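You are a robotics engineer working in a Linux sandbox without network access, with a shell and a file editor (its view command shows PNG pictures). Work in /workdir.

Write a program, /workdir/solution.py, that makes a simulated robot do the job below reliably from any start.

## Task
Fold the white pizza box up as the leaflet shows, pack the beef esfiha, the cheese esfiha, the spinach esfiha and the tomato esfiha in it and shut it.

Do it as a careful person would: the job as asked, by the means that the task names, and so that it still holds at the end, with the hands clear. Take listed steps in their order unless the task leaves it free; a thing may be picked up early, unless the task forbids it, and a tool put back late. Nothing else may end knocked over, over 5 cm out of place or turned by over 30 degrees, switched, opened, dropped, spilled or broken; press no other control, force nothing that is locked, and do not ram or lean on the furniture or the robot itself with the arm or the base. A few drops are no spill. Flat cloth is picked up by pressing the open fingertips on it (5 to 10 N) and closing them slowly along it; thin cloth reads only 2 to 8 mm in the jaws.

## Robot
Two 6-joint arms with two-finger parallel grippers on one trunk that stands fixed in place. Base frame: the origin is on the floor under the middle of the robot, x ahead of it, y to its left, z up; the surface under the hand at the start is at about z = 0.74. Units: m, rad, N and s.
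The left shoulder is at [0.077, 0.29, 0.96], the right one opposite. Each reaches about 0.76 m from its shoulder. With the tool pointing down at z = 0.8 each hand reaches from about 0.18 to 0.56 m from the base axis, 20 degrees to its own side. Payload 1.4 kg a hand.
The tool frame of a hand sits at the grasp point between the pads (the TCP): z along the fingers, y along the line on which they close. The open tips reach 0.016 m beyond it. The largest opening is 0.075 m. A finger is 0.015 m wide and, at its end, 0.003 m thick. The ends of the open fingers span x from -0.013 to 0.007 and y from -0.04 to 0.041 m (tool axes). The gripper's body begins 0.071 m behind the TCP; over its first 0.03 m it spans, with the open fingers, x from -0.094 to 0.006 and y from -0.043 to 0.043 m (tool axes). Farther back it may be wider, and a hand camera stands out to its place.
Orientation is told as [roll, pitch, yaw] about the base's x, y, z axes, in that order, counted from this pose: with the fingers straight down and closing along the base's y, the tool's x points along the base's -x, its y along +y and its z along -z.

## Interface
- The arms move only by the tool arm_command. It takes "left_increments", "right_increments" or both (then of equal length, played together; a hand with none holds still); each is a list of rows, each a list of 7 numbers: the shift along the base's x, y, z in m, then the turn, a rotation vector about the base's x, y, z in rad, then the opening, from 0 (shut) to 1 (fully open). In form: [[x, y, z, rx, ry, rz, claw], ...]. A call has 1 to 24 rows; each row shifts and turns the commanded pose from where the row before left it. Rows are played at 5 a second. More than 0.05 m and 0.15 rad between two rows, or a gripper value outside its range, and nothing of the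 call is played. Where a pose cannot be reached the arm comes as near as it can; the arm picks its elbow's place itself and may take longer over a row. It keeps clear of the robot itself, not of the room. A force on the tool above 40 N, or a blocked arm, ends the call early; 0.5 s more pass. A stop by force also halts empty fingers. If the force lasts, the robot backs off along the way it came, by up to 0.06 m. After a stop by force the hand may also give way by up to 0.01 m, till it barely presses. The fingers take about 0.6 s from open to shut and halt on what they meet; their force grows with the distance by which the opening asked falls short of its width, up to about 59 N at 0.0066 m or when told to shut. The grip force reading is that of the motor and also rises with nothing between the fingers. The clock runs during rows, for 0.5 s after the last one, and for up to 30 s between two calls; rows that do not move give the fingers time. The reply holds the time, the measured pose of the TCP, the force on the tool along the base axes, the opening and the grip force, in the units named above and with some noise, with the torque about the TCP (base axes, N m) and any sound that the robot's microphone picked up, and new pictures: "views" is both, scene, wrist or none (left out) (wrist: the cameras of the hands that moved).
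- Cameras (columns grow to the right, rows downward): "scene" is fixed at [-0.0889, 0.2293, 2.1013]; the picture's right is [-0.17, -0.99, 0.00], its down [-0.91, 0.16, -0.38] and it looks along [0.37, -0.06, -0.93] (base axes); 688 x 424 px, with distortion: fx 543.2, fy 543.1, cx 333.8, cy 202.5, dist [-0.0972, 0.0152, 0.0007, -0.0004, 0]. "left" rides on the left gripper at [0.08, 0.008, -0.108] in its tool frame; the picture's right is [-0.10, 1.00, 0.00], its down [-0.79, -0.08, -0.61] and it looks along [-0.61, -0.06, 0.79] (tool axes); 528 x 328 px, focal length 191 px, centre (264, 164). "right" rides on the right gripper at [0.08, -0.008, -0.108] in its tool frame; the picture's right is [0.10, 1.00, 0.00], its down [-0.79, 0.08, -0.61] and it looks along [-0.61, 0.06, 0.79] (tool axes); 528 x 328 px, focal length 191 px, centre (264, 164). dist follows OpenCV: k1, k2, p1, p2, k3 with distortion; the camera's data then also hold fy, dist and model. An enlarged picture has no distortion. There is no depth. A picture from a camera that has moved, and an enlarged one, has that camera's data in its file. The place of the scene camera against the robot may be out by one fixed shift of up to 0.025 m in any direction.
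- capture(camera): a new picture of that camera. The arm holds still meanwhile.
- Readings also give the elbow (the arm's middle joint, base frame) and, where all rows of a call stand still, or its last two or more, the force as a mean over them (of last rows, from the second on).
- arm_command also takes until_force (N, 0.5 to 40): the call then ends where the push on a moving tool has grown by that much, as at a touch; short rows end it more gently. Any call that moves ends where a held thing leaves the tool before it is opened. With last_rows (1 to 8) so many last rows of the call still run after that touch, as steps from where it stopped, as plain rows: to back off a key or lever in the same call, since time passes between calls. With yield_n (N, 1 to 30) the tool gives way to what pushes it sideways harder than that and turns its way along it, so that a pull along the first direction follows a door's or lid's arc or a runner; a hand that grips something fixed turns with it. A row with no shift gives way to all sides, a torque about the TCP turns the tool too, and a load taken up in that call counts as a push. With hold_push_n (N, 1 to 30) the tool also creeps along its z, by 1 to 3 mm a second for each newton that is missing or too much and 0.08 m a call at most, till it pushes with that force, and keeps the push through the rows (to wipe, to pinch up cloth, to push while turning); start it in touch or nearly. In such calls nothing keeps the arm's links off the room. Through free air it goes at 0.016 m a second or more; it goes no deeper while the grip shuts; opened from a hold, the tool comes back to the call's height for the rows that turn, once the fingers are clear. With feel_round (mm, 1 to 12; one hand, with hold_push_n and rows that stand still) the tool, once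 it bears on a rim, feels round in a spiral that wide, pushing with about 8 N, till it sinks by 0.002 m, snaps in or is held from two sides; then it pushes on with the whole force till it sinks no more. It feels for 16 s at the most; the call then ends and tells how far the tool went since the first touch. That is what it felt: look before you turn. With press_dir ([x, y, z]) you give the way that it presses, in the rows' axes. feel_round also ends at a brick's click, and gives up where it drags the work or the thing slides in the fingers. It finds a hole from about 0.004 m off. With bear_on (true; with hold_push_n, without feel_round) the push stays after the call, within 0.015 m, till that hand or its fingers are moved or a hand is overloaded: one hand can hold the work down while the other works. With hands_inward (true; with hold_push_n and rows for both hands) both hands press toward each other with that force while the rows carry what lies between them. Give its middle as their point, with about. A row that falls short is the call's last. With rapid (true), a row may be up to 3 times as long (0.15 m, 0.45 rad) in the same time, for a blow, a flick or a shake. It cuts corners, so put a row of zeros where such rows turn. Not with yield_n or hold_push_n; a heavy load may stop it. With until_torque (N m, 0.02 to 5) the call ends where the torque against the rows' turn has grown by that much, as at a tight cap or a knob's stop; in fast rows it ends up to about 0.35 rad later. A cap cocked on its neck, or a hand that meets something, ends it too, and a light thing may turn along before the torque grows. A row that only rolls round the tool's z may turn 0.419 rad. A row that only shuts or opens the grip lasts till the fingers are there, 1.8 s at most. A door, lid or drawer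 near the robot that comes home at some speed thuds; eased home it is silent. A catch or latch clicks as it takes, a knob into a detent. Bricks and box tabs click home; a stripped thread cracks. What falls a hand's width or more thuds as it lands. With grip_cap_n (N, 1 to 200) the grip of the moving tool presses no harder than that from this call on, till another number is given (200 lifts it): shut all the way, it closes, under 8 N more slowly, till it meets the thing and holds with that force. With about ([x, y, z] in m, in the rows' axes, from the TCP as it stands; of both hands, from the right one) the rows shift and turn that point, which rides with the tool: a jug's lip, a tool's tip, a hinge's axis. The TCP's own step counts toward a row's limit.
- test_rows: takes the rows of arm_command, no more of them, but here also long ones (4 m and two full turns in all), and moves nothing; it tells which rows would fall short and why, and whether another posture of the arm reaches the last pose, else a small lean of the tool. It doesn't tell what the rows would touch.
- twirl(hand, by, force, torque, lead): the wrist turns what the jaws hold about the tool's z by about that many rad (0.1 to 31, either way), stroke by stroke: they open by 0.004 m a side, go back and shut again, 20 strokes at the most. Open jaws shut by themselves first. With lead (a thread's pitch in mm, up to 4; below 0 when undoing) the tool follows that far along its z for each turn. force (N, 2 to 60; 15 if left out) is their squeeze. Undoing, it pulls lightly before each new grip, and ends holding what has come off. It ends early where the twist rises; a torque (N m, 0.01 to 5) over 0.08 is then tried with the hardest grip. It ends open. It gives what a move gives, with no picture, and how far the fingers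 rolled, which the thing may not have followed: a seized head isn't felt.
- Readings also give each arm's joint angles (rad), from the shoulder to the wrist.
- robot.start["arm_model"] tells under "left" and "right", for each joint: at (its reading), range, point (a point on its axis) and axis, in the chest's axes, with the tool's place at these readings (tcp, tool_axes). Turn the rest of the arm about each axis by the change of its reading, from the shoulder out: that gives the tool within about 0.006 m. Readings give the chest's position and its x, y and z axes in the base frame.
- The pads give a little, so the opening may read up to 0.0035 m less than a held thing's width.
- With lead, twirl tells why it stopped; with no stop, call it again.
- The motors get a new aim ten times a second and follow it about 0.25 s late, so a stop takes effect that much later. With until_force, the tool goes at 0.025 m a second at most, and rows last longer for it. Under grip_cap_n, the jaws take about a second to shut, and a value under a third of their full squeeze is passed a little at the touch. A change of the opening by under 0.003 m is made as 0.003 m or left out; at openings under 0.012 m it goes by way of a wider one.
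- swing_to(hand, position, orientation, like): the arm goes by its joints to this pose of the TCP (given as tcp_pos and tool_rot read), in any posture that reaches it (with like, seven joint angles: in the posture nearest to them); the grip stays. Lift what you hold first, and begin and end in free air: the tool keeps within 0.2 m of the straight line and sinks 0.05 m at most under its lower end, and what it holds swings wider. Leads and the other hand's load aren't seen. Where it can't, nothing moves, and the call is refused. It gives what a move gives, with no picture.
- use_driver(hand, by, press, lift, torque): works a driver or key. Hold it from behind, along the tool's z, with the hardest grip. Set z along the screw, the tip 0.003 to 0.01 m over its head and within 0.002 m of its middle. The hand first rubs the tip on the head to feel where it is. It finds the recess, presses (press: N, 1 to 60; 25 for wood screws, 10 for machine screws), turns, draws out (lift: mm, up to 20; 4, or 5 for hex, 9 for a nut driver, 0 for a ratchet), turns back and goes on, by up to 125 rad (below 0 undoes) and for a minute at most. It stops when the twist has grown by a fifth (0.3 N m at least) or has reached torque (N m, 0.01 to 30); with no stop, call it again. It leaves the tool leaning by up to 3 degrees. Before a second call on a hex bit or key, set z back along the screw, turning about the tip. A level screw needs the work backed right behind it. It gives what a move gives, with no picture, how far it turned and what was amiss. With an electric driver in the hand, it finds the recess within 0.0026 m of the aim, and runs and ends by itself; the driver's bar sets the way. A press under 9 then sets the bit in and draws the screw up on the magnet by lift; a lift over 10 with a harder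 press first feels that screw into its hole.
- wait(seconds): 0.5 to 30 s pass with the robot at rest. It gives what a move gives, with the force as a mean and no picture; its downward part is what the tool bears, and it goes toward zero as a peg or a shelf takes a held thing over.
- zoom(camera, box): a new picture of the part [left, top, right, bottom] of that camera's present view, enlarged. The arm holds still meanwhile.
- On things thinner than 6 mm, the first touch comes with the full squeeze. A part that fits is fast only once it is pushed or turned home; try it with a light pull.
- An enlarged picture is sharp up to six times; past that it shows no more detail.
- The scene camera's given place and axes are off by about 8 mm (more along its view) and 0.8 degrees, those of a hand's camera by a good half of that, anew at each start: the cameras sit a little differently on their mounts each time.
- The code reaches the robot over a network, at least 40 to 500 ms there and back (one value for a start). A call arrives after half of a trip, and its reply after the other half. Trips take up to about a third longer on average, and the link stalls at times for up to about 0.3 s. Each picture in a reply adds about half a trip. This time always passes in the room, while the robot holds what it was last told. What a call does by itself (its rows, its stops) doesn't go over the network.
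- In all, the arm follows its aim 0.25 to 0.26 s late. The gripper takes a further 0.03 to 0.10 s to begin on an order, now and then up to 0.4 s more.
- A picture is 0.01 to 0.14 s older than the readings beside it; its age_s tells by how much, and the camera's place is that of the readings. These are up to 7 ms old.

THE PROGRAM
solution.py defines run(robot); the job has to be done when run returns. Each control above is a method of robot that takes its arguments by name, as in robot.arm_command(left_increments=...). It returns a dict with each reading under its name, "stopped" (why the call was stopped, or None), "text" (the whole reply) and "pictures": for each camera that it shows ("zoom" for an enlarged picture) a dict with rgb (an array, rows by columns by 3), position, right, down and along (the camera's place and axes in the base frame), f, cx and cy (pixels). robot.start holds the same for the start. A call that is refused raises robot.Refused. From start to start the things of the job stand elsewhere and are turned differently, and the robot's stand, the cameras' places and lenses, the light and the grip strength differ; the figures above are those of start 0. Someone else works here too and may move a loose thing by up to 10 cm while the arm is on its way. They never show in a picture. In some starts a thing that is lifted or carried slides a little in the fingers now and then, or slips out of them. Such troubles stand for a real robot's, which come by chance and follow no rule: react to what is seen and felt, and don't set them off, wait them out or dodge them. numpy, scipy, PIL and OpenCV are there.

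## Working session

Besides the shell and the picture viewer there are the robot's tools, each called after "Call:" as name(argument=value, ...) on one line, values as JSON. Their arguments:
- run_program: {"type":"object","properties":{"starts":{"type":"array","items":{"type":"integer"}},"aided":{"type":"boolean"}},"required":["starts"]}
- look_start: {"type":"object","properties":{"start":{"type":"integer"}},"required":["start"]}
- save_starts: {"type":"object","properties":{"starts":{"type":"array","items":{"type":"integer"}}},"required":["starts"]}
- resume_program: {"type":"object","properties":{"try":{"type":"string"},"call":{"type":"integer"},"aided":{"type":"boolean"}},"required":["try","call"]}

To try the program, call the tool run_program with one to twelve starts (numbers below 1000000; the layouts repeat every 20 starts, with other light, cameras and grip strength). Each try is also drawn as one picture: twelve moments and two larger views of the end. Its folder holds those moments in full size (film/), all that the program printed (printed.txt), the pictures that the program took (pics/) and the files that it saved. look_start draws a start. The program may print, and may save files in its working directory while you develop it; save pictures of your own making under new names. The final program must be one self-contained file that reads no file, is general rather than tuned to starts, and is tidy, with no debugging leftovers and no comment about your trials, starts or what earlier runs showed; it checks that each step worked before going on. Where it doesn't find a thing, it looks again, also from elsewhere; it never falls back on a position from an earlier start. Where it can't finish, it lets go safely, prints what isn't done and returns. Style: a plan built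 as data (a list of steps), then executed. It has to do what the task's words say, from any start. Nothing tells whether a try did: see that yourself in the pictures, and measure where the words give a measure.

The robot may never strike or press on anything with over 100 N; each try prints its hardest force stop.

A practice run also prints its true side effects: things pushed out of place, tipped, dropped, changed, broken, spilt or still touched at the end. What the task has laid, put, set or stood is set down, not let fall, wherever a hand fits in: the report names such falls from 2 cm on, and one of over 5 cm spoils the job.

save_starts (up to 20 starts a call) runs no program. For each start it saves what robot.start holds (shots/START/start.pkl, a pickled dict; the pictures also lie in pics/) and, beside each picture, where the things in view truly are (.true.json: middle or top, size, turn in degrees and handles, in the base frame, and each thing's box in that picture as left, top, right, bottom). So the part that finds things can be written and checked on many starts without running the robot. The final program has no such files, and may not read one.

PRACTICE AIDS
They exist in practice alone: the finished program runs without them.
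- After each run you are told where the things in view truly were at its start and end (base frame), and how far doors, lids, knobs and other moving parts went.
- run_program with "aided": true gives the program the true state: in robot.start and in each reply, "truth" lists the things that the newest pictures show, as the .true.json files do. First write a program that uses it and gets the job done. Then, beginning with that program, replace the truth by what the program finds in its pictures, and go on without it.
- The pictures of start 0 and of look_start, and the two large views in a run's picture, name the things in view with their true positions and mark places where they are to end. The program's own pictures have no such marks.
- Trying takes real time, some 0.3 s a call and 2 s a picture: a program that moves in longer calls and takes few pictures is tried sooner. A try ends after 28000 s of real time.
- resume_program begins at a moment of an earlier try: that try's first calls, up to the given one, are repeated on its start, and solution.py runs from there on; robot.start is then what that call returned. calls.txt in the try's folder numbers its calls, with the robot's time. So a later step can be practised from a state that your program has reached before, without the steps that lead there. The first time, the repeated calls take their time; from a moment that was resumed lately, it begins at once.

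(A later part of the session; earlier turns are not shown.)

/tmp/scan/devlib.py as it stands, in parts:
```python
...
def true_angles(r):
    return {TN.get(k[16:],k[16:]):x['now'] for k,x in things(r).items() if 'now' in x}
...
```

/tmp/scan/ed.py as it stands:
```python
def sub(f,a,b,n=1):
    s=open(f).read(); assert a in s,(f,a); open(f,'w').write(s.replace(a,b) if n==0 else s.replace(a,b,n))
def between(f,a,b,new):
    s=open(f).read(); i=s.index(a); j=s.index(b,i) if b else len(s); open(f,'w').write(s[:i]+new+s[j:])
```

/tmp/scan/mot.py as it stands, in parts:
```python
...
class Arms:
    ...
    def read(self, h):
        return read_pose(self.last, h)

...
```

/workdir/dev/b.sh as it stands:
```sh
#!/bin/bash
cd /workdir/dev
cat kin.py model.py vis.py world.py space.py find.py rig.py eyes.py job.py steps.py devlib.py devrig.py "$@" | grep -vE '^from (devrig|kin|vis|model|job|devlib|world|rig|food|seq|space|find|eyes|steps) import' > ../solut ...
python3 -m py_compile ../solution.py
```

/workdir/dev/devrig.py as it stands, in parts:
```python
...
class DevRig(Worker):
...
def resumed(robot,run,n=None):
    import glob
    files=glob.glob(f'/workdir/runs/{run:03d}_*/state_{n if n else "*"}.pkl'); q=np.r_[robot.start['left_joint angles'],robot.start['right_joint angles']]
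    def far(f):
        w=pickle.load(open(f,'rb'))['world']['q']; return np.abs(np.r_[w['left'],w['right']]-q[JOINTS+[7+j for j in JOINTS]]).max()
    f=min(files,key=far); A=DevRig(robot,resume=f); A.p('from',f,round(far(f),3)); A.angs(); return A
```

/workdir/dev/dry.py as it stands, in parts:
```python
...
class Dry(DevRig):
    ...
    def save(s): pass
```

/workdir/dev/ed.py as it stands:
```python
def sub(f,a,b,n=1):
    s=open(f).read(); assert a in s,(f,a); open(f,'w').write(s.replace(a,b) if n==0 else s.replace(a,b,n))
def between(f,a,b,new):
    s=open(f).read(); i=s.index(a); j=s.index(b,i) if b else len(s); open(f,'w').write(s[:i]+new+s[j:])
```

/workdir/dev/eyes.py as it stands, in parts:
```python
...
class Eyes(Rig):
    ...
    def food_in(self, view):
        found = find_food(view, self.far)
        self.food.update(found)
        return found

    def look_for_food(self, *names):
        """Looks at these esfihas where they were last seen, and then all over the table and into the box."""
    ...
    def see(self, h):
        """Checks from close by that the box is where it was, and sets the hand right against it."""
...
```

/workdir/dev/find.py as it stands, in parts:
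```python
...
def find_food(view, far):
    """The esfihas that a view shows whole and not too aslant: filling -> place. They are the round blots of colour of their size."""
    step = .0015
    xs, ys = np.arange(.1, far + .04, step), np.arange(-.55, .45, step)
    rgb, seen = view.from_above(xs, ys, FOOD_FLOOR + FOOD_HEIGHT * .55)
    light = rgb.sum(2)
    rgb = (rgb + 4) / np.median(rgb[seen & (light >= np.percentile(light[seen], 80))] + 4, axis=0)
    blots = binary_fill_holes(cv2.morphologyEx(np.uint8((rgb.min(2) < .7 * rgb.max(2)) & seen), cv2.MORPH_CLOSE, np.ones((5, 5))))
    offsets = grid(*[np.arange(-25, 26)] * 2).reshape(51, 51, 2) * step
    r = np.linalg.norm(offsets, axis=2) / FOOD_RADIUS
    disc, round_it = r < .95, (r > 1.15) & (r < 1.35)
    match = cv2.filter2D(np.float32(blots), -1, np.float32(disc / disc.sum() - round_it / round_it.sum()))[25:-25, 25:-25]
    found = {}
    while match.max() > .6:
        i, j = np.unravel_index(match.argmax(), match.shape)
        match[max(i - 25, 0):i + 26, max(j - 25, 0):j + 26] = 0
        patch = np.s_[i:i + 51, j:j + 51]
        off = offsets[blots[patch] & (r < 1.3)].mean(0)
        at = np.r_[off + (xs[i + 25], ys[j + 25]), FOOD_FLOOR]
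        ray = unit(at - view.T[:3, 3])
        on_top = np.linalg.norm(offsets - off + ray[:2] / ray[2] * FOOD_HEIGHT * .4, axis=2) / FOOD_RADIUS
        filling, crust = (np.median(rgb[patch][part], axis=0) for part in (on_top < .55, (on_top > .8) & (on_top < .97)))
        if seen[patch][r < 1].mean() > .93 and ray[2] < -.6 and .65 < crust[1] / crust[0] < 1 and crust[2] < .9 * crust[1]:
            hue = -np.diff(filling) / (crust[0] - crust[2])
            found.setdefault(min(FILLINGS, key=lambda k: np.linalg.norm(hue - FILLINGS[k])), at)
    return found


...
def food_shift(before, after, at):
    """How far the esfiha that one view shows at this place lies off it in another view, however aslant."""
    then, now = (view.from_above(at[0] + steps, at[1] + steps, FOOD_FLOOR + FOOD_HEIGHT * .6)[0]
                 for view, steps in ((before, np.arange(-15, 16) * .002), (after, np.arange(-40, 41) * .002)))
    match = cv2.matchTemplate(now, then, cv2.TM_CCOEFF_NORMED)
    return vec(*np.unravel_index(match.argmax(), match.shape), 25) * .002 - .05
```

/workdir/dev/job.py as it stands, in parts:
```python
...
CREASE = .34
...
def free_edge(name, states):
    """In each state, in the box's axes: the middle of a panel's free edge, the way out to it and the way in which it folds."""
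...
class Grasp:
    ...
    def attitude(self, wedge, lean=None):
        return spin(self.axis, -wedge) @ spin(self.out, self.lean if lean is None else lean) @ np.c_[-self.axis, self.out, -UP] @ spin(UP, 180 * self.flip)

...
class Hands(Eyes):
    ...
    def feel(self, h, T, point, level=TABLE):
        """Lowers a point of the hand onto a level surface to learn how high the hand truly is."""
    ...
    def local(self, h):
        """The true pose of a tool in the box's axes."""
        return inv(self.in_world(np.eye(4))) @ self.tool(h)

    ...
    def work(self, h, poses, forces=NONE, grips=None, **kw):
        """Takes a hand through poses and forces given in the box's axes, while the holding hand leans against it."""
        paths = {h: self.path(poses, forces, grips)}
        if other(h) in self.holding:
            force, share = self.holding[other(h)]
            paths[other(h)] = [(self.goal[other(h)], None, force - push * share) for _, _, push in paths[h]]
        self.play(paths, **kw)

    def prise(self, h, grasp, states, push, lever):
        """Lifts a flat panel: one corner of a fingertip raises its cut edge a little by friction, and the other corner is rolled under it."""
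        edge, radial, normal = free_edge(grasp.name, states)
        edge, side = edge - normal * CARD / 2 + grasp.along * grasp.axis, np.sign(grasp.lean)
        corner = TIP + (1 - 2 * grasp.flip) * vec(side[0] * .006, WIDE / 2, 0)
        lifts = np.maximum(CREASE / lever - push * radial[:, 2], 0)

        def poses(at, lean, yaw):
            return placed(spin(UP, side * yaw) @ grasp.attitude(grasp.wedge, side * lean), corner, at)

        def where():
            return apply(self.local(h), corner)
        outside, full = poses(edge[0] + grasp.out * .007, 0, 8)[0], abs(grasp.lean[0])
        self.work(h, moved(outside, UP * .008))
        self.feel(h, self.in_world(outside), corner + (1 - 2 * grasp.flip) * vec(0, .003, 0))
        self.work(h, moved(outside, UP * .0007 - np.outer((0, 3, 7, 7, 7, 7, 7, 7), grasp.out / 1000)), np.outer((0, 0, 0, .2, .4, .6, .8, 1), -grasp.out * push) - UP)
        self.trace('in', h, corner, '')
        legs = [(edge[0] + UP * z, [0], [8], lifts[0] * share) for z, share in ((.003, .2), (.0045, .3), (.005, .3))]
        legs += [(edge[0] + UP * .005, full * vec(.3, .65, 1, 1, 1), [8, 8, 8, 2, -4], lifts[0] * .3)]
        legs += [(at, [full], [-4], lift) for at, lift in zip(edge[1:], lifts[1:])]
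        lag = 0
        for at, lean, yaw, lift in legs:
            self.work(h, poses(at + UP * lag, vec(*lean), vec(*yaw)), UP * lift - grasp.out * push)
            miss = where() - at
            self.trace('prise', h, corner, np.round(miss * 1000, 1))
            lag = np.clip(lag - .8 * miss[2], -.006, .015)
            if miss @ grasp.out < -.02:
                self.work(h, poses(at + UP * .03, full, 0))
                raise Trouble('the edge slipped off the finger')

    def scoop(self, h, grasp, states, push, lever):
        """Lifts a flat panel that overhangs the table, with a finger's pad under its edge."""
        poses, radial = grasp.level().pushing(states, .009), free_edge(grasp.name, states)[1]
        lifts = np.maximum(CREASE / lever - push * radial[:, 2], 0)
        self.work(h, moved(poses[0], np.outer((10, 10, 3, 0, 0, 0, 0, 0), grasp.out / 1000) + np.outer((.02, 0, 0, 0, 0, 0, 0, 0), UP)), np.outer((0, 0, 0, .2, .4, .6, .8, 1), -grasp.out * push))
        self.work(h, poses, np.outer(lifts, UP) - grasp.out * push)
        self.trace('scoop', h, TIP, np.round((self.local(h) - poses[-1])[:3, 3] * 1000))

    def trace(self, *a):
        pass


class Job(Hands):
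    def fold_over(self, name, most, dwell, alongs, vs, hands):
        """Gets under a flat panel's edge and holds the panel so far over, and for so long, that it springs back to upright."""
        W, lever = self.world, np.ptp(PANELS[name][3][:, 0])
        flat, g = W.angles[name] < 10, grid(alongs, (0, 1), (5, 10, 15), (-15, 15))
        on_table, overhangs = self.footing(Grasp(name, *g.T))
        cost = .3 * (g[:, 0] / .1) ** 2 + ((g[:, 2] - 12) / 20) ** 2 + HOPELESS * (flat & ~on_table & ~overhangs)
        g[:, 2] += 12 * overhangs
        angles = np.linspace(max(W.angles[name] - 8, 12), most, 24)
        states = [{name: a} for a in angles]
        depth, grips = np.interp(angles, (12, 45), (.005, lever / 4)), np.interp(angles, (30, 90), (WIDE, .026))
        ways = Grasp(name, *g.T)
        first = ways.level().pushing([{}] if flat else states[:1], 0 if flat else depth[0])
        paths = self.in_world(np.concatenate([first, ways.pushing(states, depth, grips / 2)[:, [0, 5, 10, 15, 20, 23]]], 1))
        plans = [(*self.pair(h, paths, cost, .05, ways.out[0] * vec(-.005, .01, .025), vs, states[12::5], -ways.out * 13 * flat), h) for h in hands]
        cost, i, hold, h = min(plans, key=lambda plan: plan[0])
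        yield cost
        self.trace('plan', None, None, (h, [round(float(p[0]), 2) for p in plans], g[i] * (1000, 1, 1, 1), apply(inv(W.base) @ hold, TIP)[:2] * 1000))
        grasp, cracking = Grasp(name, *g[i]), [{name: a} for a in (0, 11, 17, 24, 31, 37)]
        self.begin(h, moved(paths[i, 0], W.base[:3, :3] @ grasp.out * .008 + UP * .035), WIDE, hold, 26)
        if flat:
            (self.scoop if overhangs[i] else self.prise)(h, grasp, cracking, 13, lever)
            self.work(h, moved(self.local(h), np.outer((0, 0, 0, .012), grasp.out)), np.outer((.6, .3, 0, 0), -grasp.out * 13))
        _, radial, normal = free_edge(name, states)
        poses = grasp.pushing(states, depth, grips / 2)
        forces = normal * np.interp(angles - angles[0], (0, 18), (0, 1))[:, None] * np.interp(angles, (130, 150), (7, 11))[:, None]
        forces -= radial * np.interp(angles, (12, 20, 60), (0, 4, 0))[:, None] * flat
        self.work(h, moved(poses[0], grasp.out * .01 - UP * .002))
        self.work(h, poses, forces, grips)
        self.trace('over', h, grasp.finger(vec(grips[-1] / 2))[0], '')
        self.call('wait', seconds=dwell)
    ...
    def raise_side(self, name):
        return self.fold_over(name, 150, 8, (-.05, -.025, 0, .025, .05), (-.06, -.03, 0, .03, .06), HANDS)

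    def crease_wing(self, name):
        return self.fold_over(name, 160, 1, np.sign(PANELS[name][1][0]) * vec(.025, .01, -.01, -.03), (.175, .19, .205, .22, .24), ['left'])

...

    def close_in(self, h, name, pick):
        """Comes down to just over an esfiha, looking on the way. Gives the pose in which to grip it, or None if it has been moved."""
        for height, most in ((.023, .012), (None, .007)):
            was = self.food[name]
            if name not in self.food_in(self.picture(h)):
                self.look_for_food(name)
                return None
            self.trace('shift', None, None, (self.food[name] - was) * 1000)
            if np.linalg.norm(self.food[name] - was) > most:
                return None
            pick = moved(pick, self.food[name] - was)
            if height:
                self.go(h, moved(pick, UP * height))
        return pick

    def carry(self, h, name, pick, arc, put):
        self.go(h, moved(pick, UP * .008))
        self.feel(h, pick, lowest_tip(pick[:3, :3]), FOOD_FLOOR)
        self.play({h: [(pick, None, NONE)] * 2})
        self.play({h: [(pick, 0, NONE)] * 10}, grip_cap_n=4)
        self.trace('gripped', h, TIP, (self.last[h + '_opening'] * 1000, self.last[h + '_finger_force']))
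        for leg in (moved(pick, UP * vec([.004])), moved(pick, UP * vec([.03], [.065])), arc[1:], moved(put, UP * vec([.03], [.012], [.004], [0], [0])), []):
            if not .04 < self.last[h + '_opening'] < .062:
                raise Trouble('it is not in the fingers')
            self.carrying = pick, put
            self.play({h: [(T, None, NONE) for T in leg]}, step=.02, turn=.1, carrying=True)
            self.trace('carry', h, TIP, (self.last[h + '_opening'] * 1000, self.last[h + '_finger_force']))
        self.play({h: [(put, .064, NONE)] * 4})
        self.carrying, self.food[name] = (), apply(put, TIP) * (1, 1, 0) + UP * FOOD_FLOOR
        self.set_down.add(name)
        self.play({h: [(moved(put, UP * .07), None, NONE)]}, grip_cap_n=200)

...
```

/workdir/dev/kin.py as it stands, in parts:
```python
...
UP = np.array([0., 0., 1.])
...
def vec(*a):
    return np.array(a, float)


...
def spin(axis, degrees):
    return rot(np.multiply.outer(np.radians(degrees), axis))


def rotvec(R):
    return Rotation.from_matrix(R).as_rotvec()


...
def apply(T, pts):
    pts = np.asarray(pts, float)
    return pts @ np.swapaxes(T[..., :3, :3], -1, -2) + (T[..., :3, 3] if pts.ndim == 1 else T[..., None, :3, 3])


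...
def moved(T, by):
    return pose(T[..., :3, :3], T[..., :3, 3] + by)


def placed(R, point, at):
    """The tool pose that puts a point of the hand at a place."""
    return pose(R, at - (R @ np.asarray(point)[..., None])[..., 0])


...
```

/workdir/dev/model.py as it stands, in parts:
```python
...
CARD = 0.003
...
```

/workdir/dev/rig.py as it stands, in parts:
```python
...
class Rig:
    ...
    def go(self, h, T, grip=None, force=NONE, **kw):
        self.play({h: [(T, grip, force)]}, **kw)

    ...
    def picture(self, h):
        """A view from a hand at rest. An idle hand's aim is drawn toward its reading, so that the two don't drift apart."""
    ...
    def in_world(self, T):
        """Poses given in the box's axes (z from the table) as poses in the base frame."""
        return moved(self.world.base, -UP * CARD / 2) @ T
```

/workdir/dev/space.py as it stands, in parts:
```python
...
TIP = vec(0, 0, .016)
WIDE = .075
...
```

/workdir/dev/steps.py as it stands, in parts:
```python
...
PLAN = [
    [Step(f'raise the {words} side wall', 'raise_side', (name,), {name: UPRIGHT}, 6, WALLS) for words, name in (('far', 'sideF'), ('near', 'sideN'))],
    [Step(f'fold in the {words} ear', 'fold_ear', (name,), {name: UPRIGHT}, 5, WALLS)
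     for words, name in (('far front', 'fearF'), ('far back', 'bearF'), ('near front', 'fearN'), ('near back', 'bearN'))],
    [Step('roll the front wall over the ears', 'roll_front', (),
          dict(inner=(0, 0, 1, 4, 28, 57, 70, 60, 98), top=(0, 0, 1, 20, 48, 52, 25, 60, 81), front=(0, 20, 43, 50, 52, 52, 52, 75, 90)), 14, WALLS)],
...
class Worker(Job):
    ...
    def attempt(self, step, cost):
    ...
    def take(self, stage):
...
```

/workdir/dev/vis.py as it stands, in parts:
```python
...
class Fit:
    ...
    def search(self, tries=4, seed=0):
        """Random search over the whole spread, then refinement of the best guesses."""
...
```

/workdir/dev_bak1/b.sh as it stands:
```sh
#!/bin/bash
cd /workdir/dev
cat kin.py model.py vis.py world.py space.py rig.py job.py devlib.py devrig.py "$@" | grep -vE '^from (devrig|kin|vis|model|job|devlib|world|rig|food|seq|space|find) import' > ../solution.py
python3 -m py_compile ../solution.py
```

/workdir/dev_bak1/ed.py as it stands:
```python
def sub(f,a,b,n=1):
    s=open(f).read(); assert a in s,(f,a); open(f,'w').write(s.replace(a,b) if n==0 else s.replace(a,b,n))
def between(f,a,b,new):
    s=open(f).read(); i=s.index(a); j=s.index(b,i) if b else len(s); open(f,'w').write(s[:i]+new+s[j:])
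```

```bash
cd /workdir/runs; for s in 42 28; do grep -A26 'far wing' 079_start$s/trace.txt | grep -E '==|plan|felt l|in l|prise|BACK' | cut -c1-135 | head -34; done
```

```text
== fold in the far wing 1.0 @408 759s
408 plan ('left', [1.0], array([ 10.,   1.,   5., -15.]), array([ -9.4, 208.8])) 
424 felt l [137.7 228.1   0.9] F [3. 1. 9.] [12.   8.   0.5]  [14.2  2.4  0. ]
425 in l [131.9 227.6   0.4] F [ 9. -1.  1.]   [14.1  2.4  0. ]
426 prise l [132.2 226.8   1.1] F [11.  1. -2.] [ 5.6  0.8 -1.9]  [14.1  2.4  0. ]
427 prise l [132.  227.6   5.1] F [13.  1. -4.] [5.4 1.6 0.6] wingF=6 [14.1  2.4  0. ]
428 prise l [132.  227.6   5. ] F [12.  0. -2.] [ 5.4  1.6 -0. ]  [14.1  2.4  0. ]
429 prise l [131.9 227.8   6.4] F [14.  2. -2.] [5.3 1.8 1.4] wingF=8 [14.1  2.4  0. ]
430 prise l [131.3 227.   10.2] F [11.  1. -4.] [5.2 1.  2.6] wingF=11 [14.1  2.4  0. ]
431 prise l [131.3 227.5  11.8] F [13.  1. -3.] [6.  1.5 0.2] wingF=13 [14.1  2.4  0. ]
432 prise l [130.6 227.4  14. ] F [14.  1. -4.] [ 6.8  1.4 -2.2] wingF=15 [14.1  2.4  0. ]
433 prise l [ 80.6 217.   19.2] F [ 3.  1. -1.] [-41.1  -9.   -1.4] wingF=0 [14.1  2.4  0. ]
434 BACK OFF the edge slipped off the finger
== fold in the far wing 0.8 @447 818s
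447 plan ('left', [0.93], array([ 10.,   1.,   5., -15.]), array([  0.7, 203.4])) 
464 felt l [137.8 227.2   0.3] F [-3. -1.  7.] [12.   6.5 -0.6]  [12.7  0.8 -0.3]
465 in l [132.  227.7   0.5] F [13. -1.  1.]   [12.8  0.7 -0.4]
466 prise l [132.5 227.8   2.4] F [12.  1. -2.] [ 5.9  1.8 -0.6] wingF=3 [12.8  0.7 -0.4]
467 prise l [132.2 228.2   4.3] F [13. -1. -3.] [ 5.6  2.2 -0.2] wingF=6 [12.8  0.7 -0.4]
468 prise l [132.2 227.8   4.9] F [12. -0. -3.] [ 5.6  1.8 -0.1]  [12.8  0.7 -0.4]
469 prise l [131.9 227.6   6.3] F [13.  2. -3.] [5.3 1.6 1.3] wingF=8 [12.8  0.7 -0.4]
470 prise l [131.6 225.7   9.4] F [14.  1. -4.] [ 5.4 -0.3  1.8] wingF=10 [12.8  0.7 -0.4]
471 prise l [131.5 226.1  10.8] F [14. -0. -3.] [ 6.2  0.1 -0.8] wingF=11 [12.8  0.7 -0.4]
472 prise l [131.  226.3  14.7] F [13.  1. -6.] [ 7.2  0.3 -1.6] wingF=15 [12.6  0.7 -0.4]
473 prise l [ 79.4 216.1  18.5] F [-1. -1. -1.] [-42.3  -9.9  -2.1] wingF=1 [12.6  0.7 -0.4]
474 BACK OFF the edge slipped off the finger
== fold in the far wing 0.8 @487 873s
487 plan ('left', [0.89], array([-10.,   1.,   5.,  15.]), array([  5.5, 208.8])) 
502 felt l [136.  248.2   1.4] F [-3.  0.  5.] [12.   6.4  0.4]  [12.8  1.4 -0.3]
503 in l [131.3 247.6   1.7] F [10.  0.  1.]   [12.7  1.4 -0.3]
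504 prise l [131.5 247.8   3.1] F [12.  0. -1.] [4.9 1.8 0.1] wingF=2 [12.7  1.4 -0.3]
505 prise l [131.8 247.4   4.8] F [13.  2. -0.] [5.2 1.4 0.3] wingF=4 [12.7  1.4 -0.3]
506 prise l [131.6 247.9   5.3] F [ 8. -1.  0.] [5.  1.9 0.3] wingF=5 [12.7  1.4 -0.3]
507 prise l [ 99.  245.5   5.8] F [ 6. -1.  7.] [-27.6  -0.5   0.8] wingF=0 [12.7  1.4 -0.3]
== fold in the far wing 2.2 @362 705s
362 plan (0.0, 'left', 'sideN', array([1., 0., 0.])) 
374 plan ('left', [0.45], array([ 10.,   1.,  15., -15.]), array([ -9.6, 208.8])) 
389 felt l [141.2 227.5   0.2] F [5. 2. 8.] [12.   7.  -0.7]  [-7.1  6.5  0.3]
390 in l [131.3 228.3  -0.2] F [12.  1.  3.]   [-7.1  6.2  0. ]
391 prise l [131.3 228.1   1.4] F [ 6.  0. -1.] [ 4.7  2.1 -1.6] wingF=3 [-7.1  6.2  0. ]
392 prise l [131.5 228.    3.5] F [12.  1. -3.] [ 4.9  2.  -1. ] wingF=5 [-7.1  6.2  0. ]
393 prise l [131.5 228.4   3.9] F [ 8.  0. -3.] [ 4.9  2.4 -1.1]  [-7.1  6.2  0. ]
394 prise l [ 79.2 219.6  14.3] F [ 7.  2. -2.] [-47.4  -6.4   9.3] wingF=0 [-7.1  6.2  0. ]
395 BACK OFF the edge slipped off the finger
== fold in the far wing 0.5 @407 778s
407 plan ('left', [0.49], array([ 10.,   1.,  15., -15.]), array([ -9.6, 208.7])) 
423 felt l [141.4 228.9   0. ] F [5. 0. 6.] [12.   6.1 -1.2]  [-10.2   5.4  -0.1]
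424 in l [131.4 229.1  -0. ] F [14.  1.  1.]   [-10.1   5.1  -0.4]
425 prise l [131.9 228.    1.4] F [15.  2. -2.] [ 5.3  2.  -1.6] wingF=2 [-10.1   5.1  -0.4]
426 prise l [131.3 228.6   3.4] F [ 8. -0. -2.] [ 4.7  2.6 -1.1] wingF=6 [-10.1   5.1  -0.4]
427 prise l [131.3 229.    4.7] F [14. -0. -3.] [ 4.7  3.  -0.3] wingF=8 [-10.1   5.1  -0.4]
428 prise l [ 77.7 220.5  13.6] F [ 6.  2. -3.] [-48.9  -5.5   8.6] wingF=0 [-10.4   5.1  -0.4]
429 BACK OFF the edge slipped off the finger
== fold in the far wing 0.5 @441 829s
441 plan ('left', [0.75], array([-10.,   1.,  10., -15.]), array([ 14.1, 216. ])) 
457 felt l [140.5 248.    0.7] F [ 4.  2. 10.] [16.   9.6 -0.6]  [-10.9   2.2  -0.6]
458 in l [131.4 249.5   0.2] F [14.  2.  1.]   [-10.7   1.9  -0.4]
459 prise l [131.7 248.9   1.6] F [12.  0. -1.] [ 5.1  2.9 -1.4] wingF=2 [-10.7   1.9  -0.4]
460 prise l [131.5 249.3   3.9] F [11.  0. -2.] [ 4.9  3.3 -0.6] wingF=6 [-10.7   1.9  -0.4]
461 prise l [131.5 249.3   3.9] F [11.  1. -3.] [ 4.9  3.3 -1.1]  [-10.7   1.9  -0.4]
462 prise l [ 79.8 238.1  10.4] F [ 5.  2. -1.] [-46.8  -7.9   5.4] wingF=0 [-10.7   1.9  -0.4]
463 BACK OFF the edge slipped off the finger
== fold in the far wing 2.5 @476 875s
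476 plan (0.17, 'left', 'sideF', array([ 0., -0.,  0.])) 
488 plan ('left', [1.23], array([25.,  1., 15., 15.]), array([  5.8, 179.1])) 
504 felt l [139.6 213.6   0.5] F [1. 1. 8.] [12.   7.  -0.3]  [-7.3  5.3  0.1]
505 in l [131.6 213.1   0.5] F [13.  0.  1.]   [-7.2  5.3  0.1]
506 prise l [131.3 212.    1.6] F [ 9.  0. -2.] [ 4.7  1.  -1.4] wingF=2 [-7.2  5.3  0.1]
```

```bash
cd /workdir/dev; cat > t73.py <<'E'
import glob,re,sys,collections
import numpy as np
R=collections.defaultdict(list)
for d in sorted(sum((glob.glob(f'/workdir/runs/{r}_*') for r in sys.argv[1:]),[])):
    txt=open(d+'/trace.txt').read()
    for blk in txt.split('\n== ')[1:]:
        head=blk.split(' @')[0]
        if not re.search('wing|side wall',head) or ' prise ' not in blk: continue
        m=[x for x in re.findall(r"plan \('(\w+)', \[.*?\], array\(\[(.*?)\]\)",blk)][-1]
        g=[float(x) for x in m[1].split(',')]; n=blk.count(' prise ')
        slip='slipped' in blk
        rows=[[float(x) for x in r.split()] for r in re.findall(r' (?:in|prise) \w \[(.*?)\]',blk)]
        key=(' '.join(head.split()[-3:-1]) if 'wing' in head else ' '.join(head.split()[2:4]),m[0][0],int(g[1]),int(g[3]))
        R[key].append((d[-2:],int(g[0]),int(g[2]),n if slip else 0))
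for k,v in sorted(R.items()):
    print(k,len(v),'slips',sum(x[3]>0 for x in v),' '.join('%s:%d/w%d@%d'%x for x in v if x[3]),'| ok wedges',dict(collections.Counter(x[2] for x in v if not x[3])))
E
python3 t73.py 073 076 079
```

```text
('far side', 'l', 0, -15) 5 slips 0  | ok wedges {15: 1, 10: 3, 5: 1}
('far side', 'l', 1, -15) 30 slips 0  | ok wedges {10: 12, 5: 9, 15: 9}
('far wing', 'l', 1, -15) 38 slips 10 t4:-10/w15@4 23:10/w15@4 28:10/w15@4 28:10/w15@4 28:-10/w10@4 42:10/w5@8 42:10/w5@8 44:-10/w15@4 44:-10/w15@4 45:10/w15@4 | ok wedges {5: 7, 10: 12, 15: 9}
('far wing', 'l', 1, 15) 5 slips 1 42:-10/w5@4 | ok wedges {10: 1, 5: 2, 15: 1}
('near side', 'l', 0, 15) 26 slips 0  | ok wedges {5: 26}
('near side', 'l', 1, 15) 5 slips 0  | ok wedges {10: 5}
('near side', 'r', 0, -15) 2 slips 0  | ok wedges {10: 1, 15: 1}
('near side', 'r', 1, -15) 2 slips 0  | ok wedges {5: 2}
('near wing', 'l', 0, 15) 34 slips 4 10:-10/w5@4 35:30/w5@1 50:-10/w5@4 52:10/w5@4 | ok wedges {5: 30}
```

```bash
cd /workdir/dev; python3 - <<'E'
from ed import *
between('job.py',"    def close_in(","    def carry(",'''    def close_in(self, h, name, pick):
        """Comes down to just over an esfiha, looking on the way. Gives the pose in which to grip it, or None if it has been moved."""
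        was, view = self.food[name], self.picture(h)
        if name not in self.food_in(view):
            self.look_for_food(name)
        elif np.linalg.norm(self.food[name] - was) < .012:
            pick = moved(pick, self.food[name] - was)
            self.go(h, moved(pick, UP * .023))
            shift = food_shift(view, self.picture(h), self.food[name])
            self.trace('shift', None, None, np.r_[self.food[name] - was, shift] * 1000)
            if np.linalg.norm(shift) < .009:
                return pick
            self.look_for_food(name)
        return None

''')
sub('find.py',"ray[2] < -.6 and","ray[2] < -.55 and")
sub('job.py',"def fold_over(self, name, most, dwell, alongs, vs, hands):","def fold_over(self, name, push, most, dwell, alongs, vs, hands):")
sub('job.py',"-ways.out * 13 * flat","-ways.out * push * flat")
sub('job.py',"(h, grasp, cracking, 13, lever)","(h, grasp, cracking, push, lever)")
sub('job.py',"-grasp.out * 13))","-grasp.out * push))")
sub('job.py',"self.fold_over(name, 150, 8,","self.fold_over(name, 13, 150, 8,")
sub('job.py',"self.fold_over(name, 160, 1,","self.fold_over(name, 17, 160, 1,")
E
cat > e25.py <<'E'
def run(robot):
    A=resumed(robot,79); A.loud=True; A.mute=tuple(m for m in A.mute if m not in('prise','in'))
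    A.take(PLAN[3]); A.save()
E
./b.sh e25.py; grep -E '^== fold in the (far|near) wing' ../runs/079_start{28,42,44,50}/brief.txt | cut -c9-80;  grep -A8 'far back ear' ../runs/079_start42/trace.txt | cut -c1-150 | head -36
```

```text
079_start28/brief.txt:== fold in the near wing 1.6 @323 651s
079_start28/brief.txt:== fold in the far wing 2.2 @362 705s
079_start28/brief.txt:== fold in the far wing 0.5 @407 778s
079_start28/brief.txt:== fold in the far wing 0.5 @441 829s
079_start28/brief.txt:== fold in the far wing 2.5 @476 875s
079_start42/brief.txt:== fold in the far wing 1.0 @408 759s
079_start42/brief.txt:== fold in the far wing 0.8 @447 818s
079_start42/brief.txt:== fold in the far wing 0.8 @487 873s
079_start42/brief.txt:== fold in the far wing 2.5 @521 918s
079_start42/brief.txt:== fold in the near wing 1.0 @571 990s
079_start44/brief.txt:== fold in the near wing 4.0 @359 755s
079_start44/brief.txt:== fold in the far wing 3.5 @411 838s
079_start44/brief.txt:== fold in the far wing 0.4 @462 930s
079_start44/brief.txt:== fold in the far wing 0.4 @500 992s
079_start50/brief.txt:== fold in the far wing 2.9 @550 931s
079_start50/brief.txt:== fold in the near wing 5.1 @600 1002s
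079_start50/brief.txt:== fold in the near wing 1.3 @647 1070s
== fold in the far back ear 1.7 @192 359s
192 plan ('left', [1.7, 30.0], array([  1.,  24.,  35., 164.]), array([   2.7, -125.4])) 
197 see (0.83, 63) [15.1 -1.4 -0.3]
201 felt r [  -2.1 -126.3    4.5] F [-2. -2. 10.] [12.  9.  1.] front=0 inner=0 fearF=88 [14.3 -1.6 -0.3]
204 see (0.84, 64) [14.3 -1.6 -0.3]
205 pinched l [ 79.5 127.8  30.7] F [-0.  2.  1.] 0.0 bearF=-6 sideF=70 [14.2 -1.7 -0.2]
205 BACK OFF the card is not between the fingers
214 locate (0.75, 110) [14.   1.1 -0.3]
214 box [379. 171.  -8.] [14.9 -1.2 -0.3] bearF=-6(-4) sideF=70(+17)
--
== fold in the far back ear 1.6 @218 411s
218 plan ('left', [1.61, 30.0], array([  1.,  12.,  35., 164.]), array([  -4.5, -121.2])) 
222 see (0.63, 39) [10.7 -1.4 -0.7]
226 felt r [   1.1 -127.     3.1] F [-1. -3. 10.] [12.   8.1 -0.5]  [10.8 -1.5 -0.5]
229 see (0.64, 40) [10.8 -1.6 -0.5]
230 pinched l [ 74.4 127.7  27.8] F [ 1. -0. -0.] 0.0  [10.4 -1.3 -0.5]
230 BACK OFF the card is not between the fingers
238 locate (0.75, 105) [11.6 -2.3 -0.1]
238 box [378. 172.  -8.] [14.9 -1.  -0.2] sideF=70(+17)
--
== fold in the far back ear 1.6 @242 462s
242 plan ('left', [1.7, 30.0], array([  1.,  24.,  35., 164.]), array([   0. , -174.9])) 
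246 see (0.66, 38) [12.5 -0.6 -0.8]
250 felt r [  -2.4 -173.     4.6] F [-2. -2.  9.] [12.  8.  1.]  [12.5 -1.4 -0.5]
253 see (0.64, 36) [12.6 -1.3 -0.5]
254 pinched l [ 75.7 126.1  28.2] F [ 1.  1. -2.] 0.0  [12.4 -1.3 -0.4]
254 BACK OFF the card is not between the fingers
263 locate (0.76, 109) [12.1 -1.4 -0.4]
263 box [378. 172.  -8.] [15.5 -0.8 -0.1] sideF=70(+17)
--
== fold in the far back ear 3.6 @267 510s
267 place (array([370., 125.,   0.]), 0.7) 
267 plan (0.12, 'left', 'sideN', array([  1.,   0., -20.])) 
272 see (0.66, 16) [14.7  0.7  0.3]
274 pinched l [-91.7   0.4  25. ] F [-1. -0. -1.] 2.6 sideN=88 bearN=-13 [ 9.9  1.1 -0.4]
MOVED 275 white pizza [ -5. -48.   0.]
```

Call:
resume_program(try="079_start28", call=407, aided=true)

```text
start 28: the program ran to its end; ended at 1151 s after 158 calls; force stops 0; side effects: none; picture: runs/080_start28/film.png
truly, at the start (base frame, m): white pizza box middle [0.457, 0.051, 0.741], turned 19.0 degrees; beef esfiha middle [0.513, -0.221, 0.752], turned 120.0 degrees; white pizza box inside top [0.457, 0.052, 0.743], turned 19.0 degrees; cheese esfiha middle [0.483, -0.304, 0.752], turned -170.0 degrees; spinach esfiha middle [0.396, -0.29, 0.752], turned -100.0 degrees; tomato esfiha middle [0.365, -0.372, 0.752], turned -30.0 degrees; white pizza box left side middle [0.348, 0.012, 0.741], turned to 0.0 degrees (shut 90.0, open 0.0); white pizza box left back ear middle [0.309, 0.126, 0.741], turned to 0.0 degrees (shut 90.0, open 0.0); white pizza box left front ear middle [0.389, -0.103, 0.741], turned to -0.0 degrees (shut 90.0, open 0.0); esfiha tray middle [0.439, -0.297, 0.744], turned 120.0 degrees; white pizza box back wall middle [0.418, 0.165, 0.741], turned to -0.0 degrees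 (shut 90.0, open 0.0); white pizza box front wall middle [0.497, -0.063, 0.741], turned to -0.0 degrees (shut 90.0, open 0.0); white pizza box left lid wing middle [0.278, 0.242, 0.741], turned to 0.0 degrees (shut 90.0, open 0.0); white pizza box wall top middle [0.506, -0.089, 0.741], turned to -0.0 degrees (shut 90.0, open 0.0); white pizza box inner wall middle [0.515, -0.115, 0.741], turned to 0.0 degrees (shut 90.0, open 0.0); white pizza box lid middle [0.379, 0.274, 0.741], turned to 0.0 degrees (shut 90.0, open 0.0)
truly, at the end (base frame, m): white pizza box middle [0.371, 0.093, 0.742], turned -1.0 degrees; beef esfiha middle [0.513, -0.221, 0.752], turned 120.0 degrees; white pizza box inside top [0.371, 0.094, 0.743], turned -1.0 degrees; cheese esfiha middle [0.483, -0.304, 0.752], turned -170.0 degrees; spinach esfiha middle [0.396, -0.29, 0.752], turned -100.0 degrees; tomato esfiha middle [0.365, -0.372, 0.752], turned -30.0 degrees; white pizza box left back ear middle [0.307, 0.187, 0.766], turned to 90.1 degrees (shut 90.0, open 0.0); white pizza box right back ear middle [0.437, 0.185, 0.766], turned to 89.5 degrees (shut 90.0, open 0.0); white pizza box left side middle [0.279, 0.094, 0.766], turned to 89.0 degrees (shut 90.0, open 0.0); white pizza box back wall middle [0.373, 0.213, 0.742], turned to -0.0 degrees (shut 90.0, open 0.0); white pizza box right side middle [0.463, 0.092, 0.766], turned to 88.7 degrees (shut 90.0, open 0.0); white pizza box wall top middle [0.37, -0.001, 0.79], turned to 80.1 degrees (shut 90.0, open 0.0); white pizza box inner wall middle [0.37, 0.003, 0.767], turned to 99.0 degrees (shut 90.0, open 0.0); white pizza box left lid wing middle [0.287, 0.333, 0.76], turned to 88.7 degrees (shut 90.0, open 0.0); white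 pizza box left front ear middle [0.308, 0.0, 0.766], turned to 89.6 degrees (shut 90.0, open 0.0); white pizza box front wall middle [0.37, -0.004, 0.766], turned to 89.5 degrees (shut 90.0, open 0.0)
truly, parts that move: white pizza box left side turns from 90 (shut) to 0 (open) degrees: 0 at the start, 0 to 145.3 on the way, 89 at the end; white pizza box left back ear turns from 90 (shut) to 0 (open) degrees: 0 at the start, -25.4 to 163.5 on the way, 90.1 at the end; white pizza box left front ear turns from 90 (shut) to 0 (open) degrees: -0 at the start, -25.5 to 150.2 on the way, 89.6 at the end; white pizza box back wall turns from 90 (shut) to 0 (open) degrees: -0 at the start, -0.5 to 0.3 on the way, -0 at the end; white pizza box front wall turns from 90 (shut) to 0 (open) degrees: -0 at the start, -0.7 to 90.6 on the way, 89.5 at the end; white pizza box left lid wing turns from 90 (shut) to 0 (open) degrees: 0 at the start, 0 to 159.2 on the way, 88.7 at the end; white pizza box wall top turns from 90 (shut) to 0 (open) degrees: -0 at the start, -0.3 to 97.4 on the way, 80.1 at the end; white pizza box inner wall turns from 90 (shut) to 0 (open) degrees: 0 at the start, 0 to 108.5 on the way, 99 at the end
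 1. -3.] [ 7.   2.1 -0.7]  [-10.6   4.1  -0.4]
466 prise l [ 65.4 219.7  17. ] F [ 6.  1. -2.] [-61.2  -6.3  12. ] wingF=0 [-15.2   3.6  -0.1]
While trying to fold in the far wing: the edge slipped off the finger.
467 BACK OFF the edge slipped off the finger
476 box [373.  94.  -1.] [-7.9  4.4  0.1] top=80(-8)
480 box [370.  92.  -1.] [-10.9   1.6  -0.2] top=80(-8)
== fold in the far wing 0.6 @480 153s
480 plan ('left', [0.99], array([ 25.,   1.,  15., -15.]), array([  5.7, 194. ])) 
496 in l [131.7 212.1  -1. ] F [17.  1.  2.]   [-9.6  2.7 -0.4]
497 prise l [133.2 212.2   1. ] F [10. -1. -1.] [ 6.6  1.2 -2. ] wingF=2 [-9.6  2.7 -0.4]
498 prise l [133.5 212.5   2.6] F [13.  1. -2.] [ 6.9  1.5 -1.9] wingF=4 [-9.6  2.7 -0.4]
499 prise l [133.4 212.4   4.8] F [12.  1. -3.] [ 6.8  1.4 -0.2] wingF=6 [-9.6  2.7 -0.4]
500 prise l [ 64.  204.1  16.6] F [ 4.  1. -1.] [-62.6  -6.9  11.6] wingF=1 [-14.6   2.7  -0.4]
While trying to fold in the far wing: the edge slipped off the finger.
501 BACK OFF the edge slipped off the finger
510 box [378.  93.  -1.] [-8.2  3.3 -0.1] top=80(-8)
514 box [375.  97.  -1.] [-11.6   6.9   0.4] top=80(-8)
== fold in the far wing 2.6 @514 224s
514 plan (0.14, 'left', 'front', array([1., 0., 0.])) 
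520 pinched l [  0.2 -92.9  24. ] F [1. 0. 1.] 8.9  [-9.9  4.1  0.5]
MOVED 521 white pizza [-16.   1.   0.]
526 box [362.  96.  -1.] [-8.2  4.3  0. ] top=80(-8) inner=99(+7)
526 plan ('left', [1.15], array([-30.,   1.,  10., -15.]), array([ -9.6, 223.6])) 
544 in l [130.9 269.3  -0.5] F [12. -1.  3.]   [-8.9  3.8 -0. ]
545 prise l [132.8 269.8   1.2] F [10.  0. -0.] [ 6.2  3.8 -1.8] wingF=2 [-8.9  3.8 -0. ]
546 prise l [132.8 269.2   3.4] F [14.  1. -2.] [ 6.2  3.2 -1.1] wingF=5 [-8.9  3.8 -0. ]
547 prise l [132.9 269.9   4.8] F [13. -1. -3.] [ 6.3  3.9 -0.2] wingF=6 [-8.9  3.8 -0. ]
548 prise l [132.8 269.3   5.4] F [16.  0. -3.] [6.2 3.3 0.4] wingF=8 [-8.9  3.8 -0. ]
549 prise l [132.3 269.2   8.6] F [16.  3. -5.] [6.1 3.2 1. ] wingF=14 [-8.9  3.8 -0. ]
550 prise l [131.6 269.5  10.6] F [16.  2. -4.] [ 6.3  3.5 -1.1] wingF=16 [-8.9  3.8 -0. ]
551 prise l [130.  269.9  15.9] F [16.  2. -4.] [ 6.3  3.9 -0.3] wingF=23 [-9.5  3.5 -0.1]
552 prise l [127.2 269.9  21.3] F [16.  1. -1.] [5.5 3.9 0.7] wingF=32 [-9.6  3.3 -0.3]
553 prise l [123.6 269.4  24.7] F [13.  2.  2.] [4.  3.4 0.6] wingF=39 [-9.6  3.3 -0.3]
565 box [363.  97.  -1.] [-7.7  4.4  0.1] top=80(-8) inner=99(+7)
TIME 337 cpu 21 sim 1150 {'arm_command': 283, 'wait': 21, 'capture': 13}
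```

```bash
cd /workdir/dev; cat > e25.py <<'E'
def prise(self, h, grasp, states, push, lever, z_top=.005, full=15, yaws=(8,-4), share=.3, split=True, loud=True):
    edge, radial, normal = free_edge(grasp.name, states)
    edge, side = edge - normal * CARD / 2 + grasp.along * grasp.axis, np.sign(grasp.lean)
    corner = TIP + (1 - 2 * grasp.flip) * vec(side[0] * .006, WIDE / 2, 0)
    lift = CREASE / lever
    def poses(at, lean, yaw):
        return placed(spin(UP, side * yaw) @ grasp.attitude(grasp.wedge, side * lean), corner, at)
    def where():
        return apply(self.local(h), corner)
    outside = poses(edge[0] + grasp.out * .007, 0, yaws[0])[0]
    self.work(h, moved(outside, UP * .008))
    self.feel(h, self.in_world(outside), corner + (1 - 2 * grasp.flip) * vec(0, .003, 0))
    self.work(h, moved(outside, UP * .0007 - np.outer((0, 3, 7, 7, 7, 7, 7, 7), grasp.out / 1000)), np.outer((0, 0, 0, .2, .4, .6, .8, 1), -grasp.out * push) - UP)
    legs = [(edge[0] + UP * z*z_top, [0], [yaws[0]], lift * s) for z, s in ((.6, .2), (.9, share), (1, share))]
    L,Y=full*vec(.15,.3,.5,.65,.8,1,1,1,1,1),np.interp(np.arange(10),(5,9),yaws)
    legs += [(edge[0] + UP * z_top, [a],[b], lift * share) for a,b in zip(L,Y)] if split else [(edge[0] + UP * z_top, full*vec(.3,.65,1,1,1),np.interp(range(5),(2,4),yaws), lift * share)]
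    lag = 0; out=[]
    for k,(at, lean, yaw, up) in enumerate(legs):
        self.work(h, poses(at + UP * lag, vec(*lean), vec(*yaw)), UP * up - grasp.out * push)
        miss = where() - at
        R=self.local(h)[:3,:3]@poses(at,vec(*lean),vec(*yaw))[-1,:3,:3].T
        out.append('%.1f/%.0f'%(where()[2]*1000,true_angles(self.reply).get(grasp.name,-1))+('(%d %d %d)'%tuple(np.round(np.degrees(rotvec(R)))) if k in(2,len(legs)-1) else ''))
        if k<3 or split==2: lag = np.clip(lag - .8 * miss[2], -.006, .015)
        if miss @ grasp.out < -.02: out.append('SLIP'); break
    print(' '.join(out))
    self.work(h, poses(at + UP * .03*(out[-1]=='SLIP'), vec(*lean), vec(*yaw))[-1:].repeat(3,0), np.outer((.6,.3,0),-grasp.out*push))
    self.work(h, moved(outside, UP * .02+grasp.out*.005))
def trials(self,h,grasp,states,push,lever):
    for kw in (dict(),dict(split=False),dict(split=2),dict(z_top=.004),dict(z_top=.004,split=False),dict(z_top=.0035,split=False,share=.2),dict(full=20,split=False),dict(yaws=(4,-8),split=False),dict(yaws=(14,-4),split=False),dict(share=0,split=False)):
        print(kw,end=' '); prise(self,h,grasp,states,13,lever,**kw); self.see(h)
    raise KeyboardInterrupt
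def run(robot):
    A=resumed(robot,79); A.failures=1
    DevRig.prise=trials
    try: A.attempt(PLAN[3][0],0)
    except KeyboardInterrupt: pass
    A.save()
E
./b.sh e25.py
```

```text
(no output)
```

Call:
resume_program(try="079_start28", call=407, aided=true)

```text
start 28: the program ran to its end; ended at 1061 s after 165 calls; force stops 0; side effects: esfiha box lid is still touched; picture: runs/081_start28/film.png
truly, at the start (base frame, m): white pizza box middle [0.457, 0.051, 0.741], turned 19.0 degrees; beef esfiha middle [0.513, -0.221, 0.752], turned 120.0 degrees; white pizza box inside top [0.457, 0.052, 0.743], turned 19.0 degrees; cheese esfiha middle [0.483, -0.304, 0.752], turned -170.0 degrees; spinach esfiha middle [0.396, -0.29, 0.752], turned -100.0 degrees; tomato esfiha middle [0.365, -0.372, 0.752], turned -30.0 degrees; white pizza box left side middle [0.348, 0.012, 0.741], turned to 0.0 degrees (shut 90.0, open 0.0); white pizza box left back ear middle [0.309, 0.126, 0.741], turned to 0.0 degrees (shut 90.0, open 0.0); white pizza box left front ear middle [0.389, -0.103, 0.741], turned to -0.0 degrees (shut 90.0, open 0.0); esfiha tray middle [0.439, -0.297, 0.744], turned 120.0 degrees; white pizza box back wall middle [0.418, 0.165, 0.741], turned to -0.0 degrees (shut 90.0, open 0.0); white pizza box front wall middle [0.497, -0.063, 0.741], turned to -0.0 degrees (shut 90.0, open 0.0); white pizza box left lid wing middle [0.278, 0.242, 0.741], turned to 0.0 degrees (shut 90.0, open 0.0); white pizza box wall top middle [0.506, -0.089, 0.741], turned to -0.0 degrees (shut 90.0, open 0.0); white pizza box inner wall middle [0.515, -0.115, 0.741], turned to 0.0 degrees (shut 90.0, open 0.0); white pizza box lid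 middle [0.379, 0.274, 0.741], turned to 0.0 degrees (shut 90.0, open 0.0)
truly, at the end (base frame, m): white pizza box middle [0.372, 0.09, 0.742], turned -1.0 degrees; beef esfiha middle [0.513, -0.221, 0.752], turned 120.0 degrees; white pizza box inside top [0.372, 0.092, 0.743], turned -1.0 degrees; cheese esfiha middle [0.483, -0.304, 0.752], turned -170.0 degrees; spinach esfiha middle [0.396, -0.29, 0.752], turned -100.0 degrees; tomato esfiha middle [0.365, -0.372, 0.752], turned -30.0 degrees; white pizza box right lid wing middle [0.481, 0.328, 0.742], turned to 1.6 degrees (shut 90.0, open 0.0); white pizza box lid middle [0.375, 0.326, 0.741], turned to 0.1 degrees (shut 90.0, open 0.0); white pizza box back wall middle [0.374, 0.211, 0.741], turned to -0.1 degrees (shut 90.0, open 0.0); white pizza box left lid wing middle [0.288, 0.33, 0.76], turned to 88.6 degrees (shut 90.0, open 0.0); white pizza box right back ear middle [0.438, 0.182, 0.766], turned to 89.5 degrees (shut 90.0, open 0.0); white pizza box left back ear middle [0.308, 0.184, 0.766], turned to 90.1 degrees (shut 90.0, open 0.0); white pizza box lid flap middle [0.377, 0.437, 0.742], turned to 0.2 degrees (shut 90.0, open 0.0); white pizza box right side middle [0.464, 0.089, 0.766], turned to 88.7 degrees (shut 90.0, open 0.0); white pizza box left side middle [0.28, 0.091, 0.766], turned to 88.9 degrees (shut 90.0, open 0.0); sweet carousel leaflet middle [0.741, 0.37, 0.873], turned 90.0 degrees
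truly, parts that move: white pizza box left side turns from 90 (shut) to 0 (open) degrees: 0 at the start, 0 to 89.1 on the way, 88.9 at the end; white pizza box left back ear turns from 90 (shut) to 0 (open) degrees: 0 at the start, 0 to 90.2 on the way, 90.1 at the end; white pizza box left front ear turns from 90 (shut) to 0 (open) degrees: -0 at the start, -0 to -0 on the way, -0 at the end; white pizza box back wall turns from 90 (shut) to 0 (open) degrees: -0 at the start, -0.1 to -0 on the way, -0.1 at the end; white pizza box front wall turns from 90 (shut) to 0 (open) degrees: -0 at the start, -0 to 89.5 on the way, 89.5 at the end; white pizza box left lid wing turns from 90 (shut) to 0 (open) degrees: 0 at the start, 0 to 88.8 on the way, 88.6 at the end; white pizza box wall top turns from 90 (shut) to 0 (open) degrees: -0 at the start, -0 to 80.2 on the way, 80.2 at the end; white pizza box inner wall turns from 90 (shut) to 0 (open) degrees: 0 at the start, 0 to 98.9 on the way, 98.9 at the end
{} 1.1/3 4.3/7 4.1/7(0 -1 1) 6.3/11 6.3/12 10.6/0 SLIP
{'split': False} 1.3/3 3.3/5 4.3/6(1 -1 0) 13.5/0(-1 10 -4) SLIP
{'split': 2} 2.1/2 3.2/4 4.4/6(1 -1 0) 6.2/8 16.5/0 SLIP
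{'z_top': 0.004} 0.1/1 2.4/3 3.8/5(1 -1 0) 5.3/8 5.6/9 4.8/8 4.8/8 4.6/8 4.4/8 3.5/6 4.0/6 3.9/5 3.8/5(1 -2 -1)
{'z_top': 0.004, 'split': False} 0.3/2 2.5/4 3.1/5(1 -1 0) 4.0/7(1 -1 -1)
{'z_top': 0.0035, 'split': False, 'share': 0.2} 1.1/2 1.4/2 2.6/4(0 -1 0) 4.0/6(0 -2 -1)
{'full': 20, 'split': False} 0.6/2 3.6/6 4.6/7(1 -1 0) 6.1/9(0 -2 -1)
{'yaws': (4, -8), 'split': False} 1.2/2 3.8/6 4.6/8(1 -1 0) 5.4/7(0 -2 -1)
{'yaws': (14, -4), 'split': False} 0.6/2 4.1/8 4.9/8(1 -1 0) 4.6/8(1 -2 -1)
{'share': 0, 'split': False} 1.3/3 2.0/3 4.1/6(1 -1 0) 3.6/6(1 -2 -1)
TIME 292 cpu 7 sim 1060 {'arm_command': 257, 'wait': 18, 'capture': 10}
```

```bash
cd /workdir/dev; python3 - <<'E'
from ed import *
sub('job.py',"""        legs = [(edge[0] + UP * z, [0], [8], lifts[0] * share) for z, share in ((.003, .2), (.0045, .3), (.005, .3))]
        legs += [(edge[0] + UP * .005, full * vec(.3, .65, 1, 1, 1), [8, 8, 8, 2, -4], lifts[0] * .3)]
""","""        gap = UP * min(.09 * lever, .005)
        legs = [(edge[0] + gap * part, [0], [8], lifts[0] * share) for part, share in ((.6, .2), (.9, .3), (1, .3))]
        legs += [(edge[0] + gap, full * vec(.3, .65, 1, 1, 1), [8, 8, 8, 2, -4], lifts[0] * .2)]
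""")
sub('job.py',"self.fold_over(name, 17, 160, 1,","self.fold_over(name, 16, 160, 1,")
E
grep -vE ' (prise|felt|in|locate|see|place) ' ../runs/079_start42/trace.txt | sed -n 1,32p | cut -c1-150
```

```text
70 food t[16.  0.] s[15.  1.] c[14.  4.] b[11.  4.] 
82 table 0.180 0.564 
== raise the far side wall 0.4 @82 118s
82 plan ('left', [0.37, 30.0], array([-25.,   1.,  10., -15.]), array([5.5, 1.7])) 
111 over l [62.9 23.1 24.2] F [ 5.  3. 19.]  sideF=143 bearF=-16 fearF=-16 [13.4 -0.2  0.1]
112 over l [62.1 23.3 22.6] F [ 5.  2. 13.]  sideF=147 bearF=-28 fearF=-28 [13.2 -0.2 -0. ]
120 box [291. 162.   9.] [13.5 -0.2 -0.1] bearF=-13(-1) sideF=87(+0) fearF=-13(-3)
== raise the near side wall 30.0 @120 198s
120 plan (0.0, 'left', 'sideF', array([0., 0., 0.])) 
126 pinched l [93.4 -0.6 26. ] F [-1.  0.  0.] 2.6 sideF=90 fearF=-13 bearF=-13 [11.9 -2.2 -0.2]
MOVED 127 white pizza [77.  7.  0.]
132 box [370. 170.  -7.] [13.2  0.3 -0.2] 
132 plan ('left', [0.78, 1.79], array([25.,  0.,  5., 15.]), array([10.2,  2.5])) 
160 over l [-63.2  21.1  24.8] F [-6.  2. 18.]  sideN=143 bearN=-16 fearN=-16 [12.9 -0.   0.1]
161 over l [-62.   21.4  23.4] F [-4.  1. 11.]  sideN=146 bearN=-28 fearN=-28 [12.9 -0.2  0.1]
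168 box [372. 172.  -7.] [13.6 -0.7 -0.4] bearN=-13(-2) sideN=87(+3) fearN=-13(+0)
168 plan ('left', [1.28, 30.0], array([  0.,   0.,  20., 164.]), array([   1.7, -176.7])) 
180 pinched l [  87.4 -137.7   28.4] F [ 3. -1.  0.] 2.2 fearF=7 [14.9 -2.2 -0.2]
183 twisted l [ 78.4 -52.4  29.7] F [ 1. -1. -0.]  inner=1 fearF=158 front=-2 [11.9 -2.4  0.8]
192 box [379. 173.  -8.] [15.1 -1.3 -0.4] fearF=88(-4)
192 plan ('left', [1.7, 30.0], array([  1.,  24.,  35., 164.]), array([   2.7, -125.4])) 
205 pinched l [ 79.5 127.8  30.7] F [-0.  2.  1.] 0.0 bearF=-6 sideF=70 [14.2 -1.7 -0.2]
205 BACK OFF the card is not between the fingers
214 box [379. 171.  -8.] [14.9 -1.2 -0.3] bearF=-6(-4) sideF=70(+17)
218 box [375. 171.  -8.] [10.7 -1.3 -0.6] sideF=70(+17)
218 plan ('left', [1.61, 30.0], array([  1.,  12.,  35., 164.]), array([  -4.5, -121.2])) 
230 pinched l [ 74.4 127.7  27.8] F [ 1. -0. -0.] 0.0  [10.4 -1.3 -0.5]
230 BACK OFF the card is not between the fingers
238 box [378. 172.  -8.] [14.9 -1.  -0.2] sideF=70(+17)
242 box [375. 172.  -8.] [12.5 -0.7 -0.8] sideF=70(+17)
242 plan ('left', [1.7, 30.0], array([  1.,  24.,  35., 164.]), array([   0. , -174.9])) 
254 pinched l [ 75.7 126.1  28.2] F [ 1.  1. -2.] 0.0  [12.4 -1.3 -0.4]
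```

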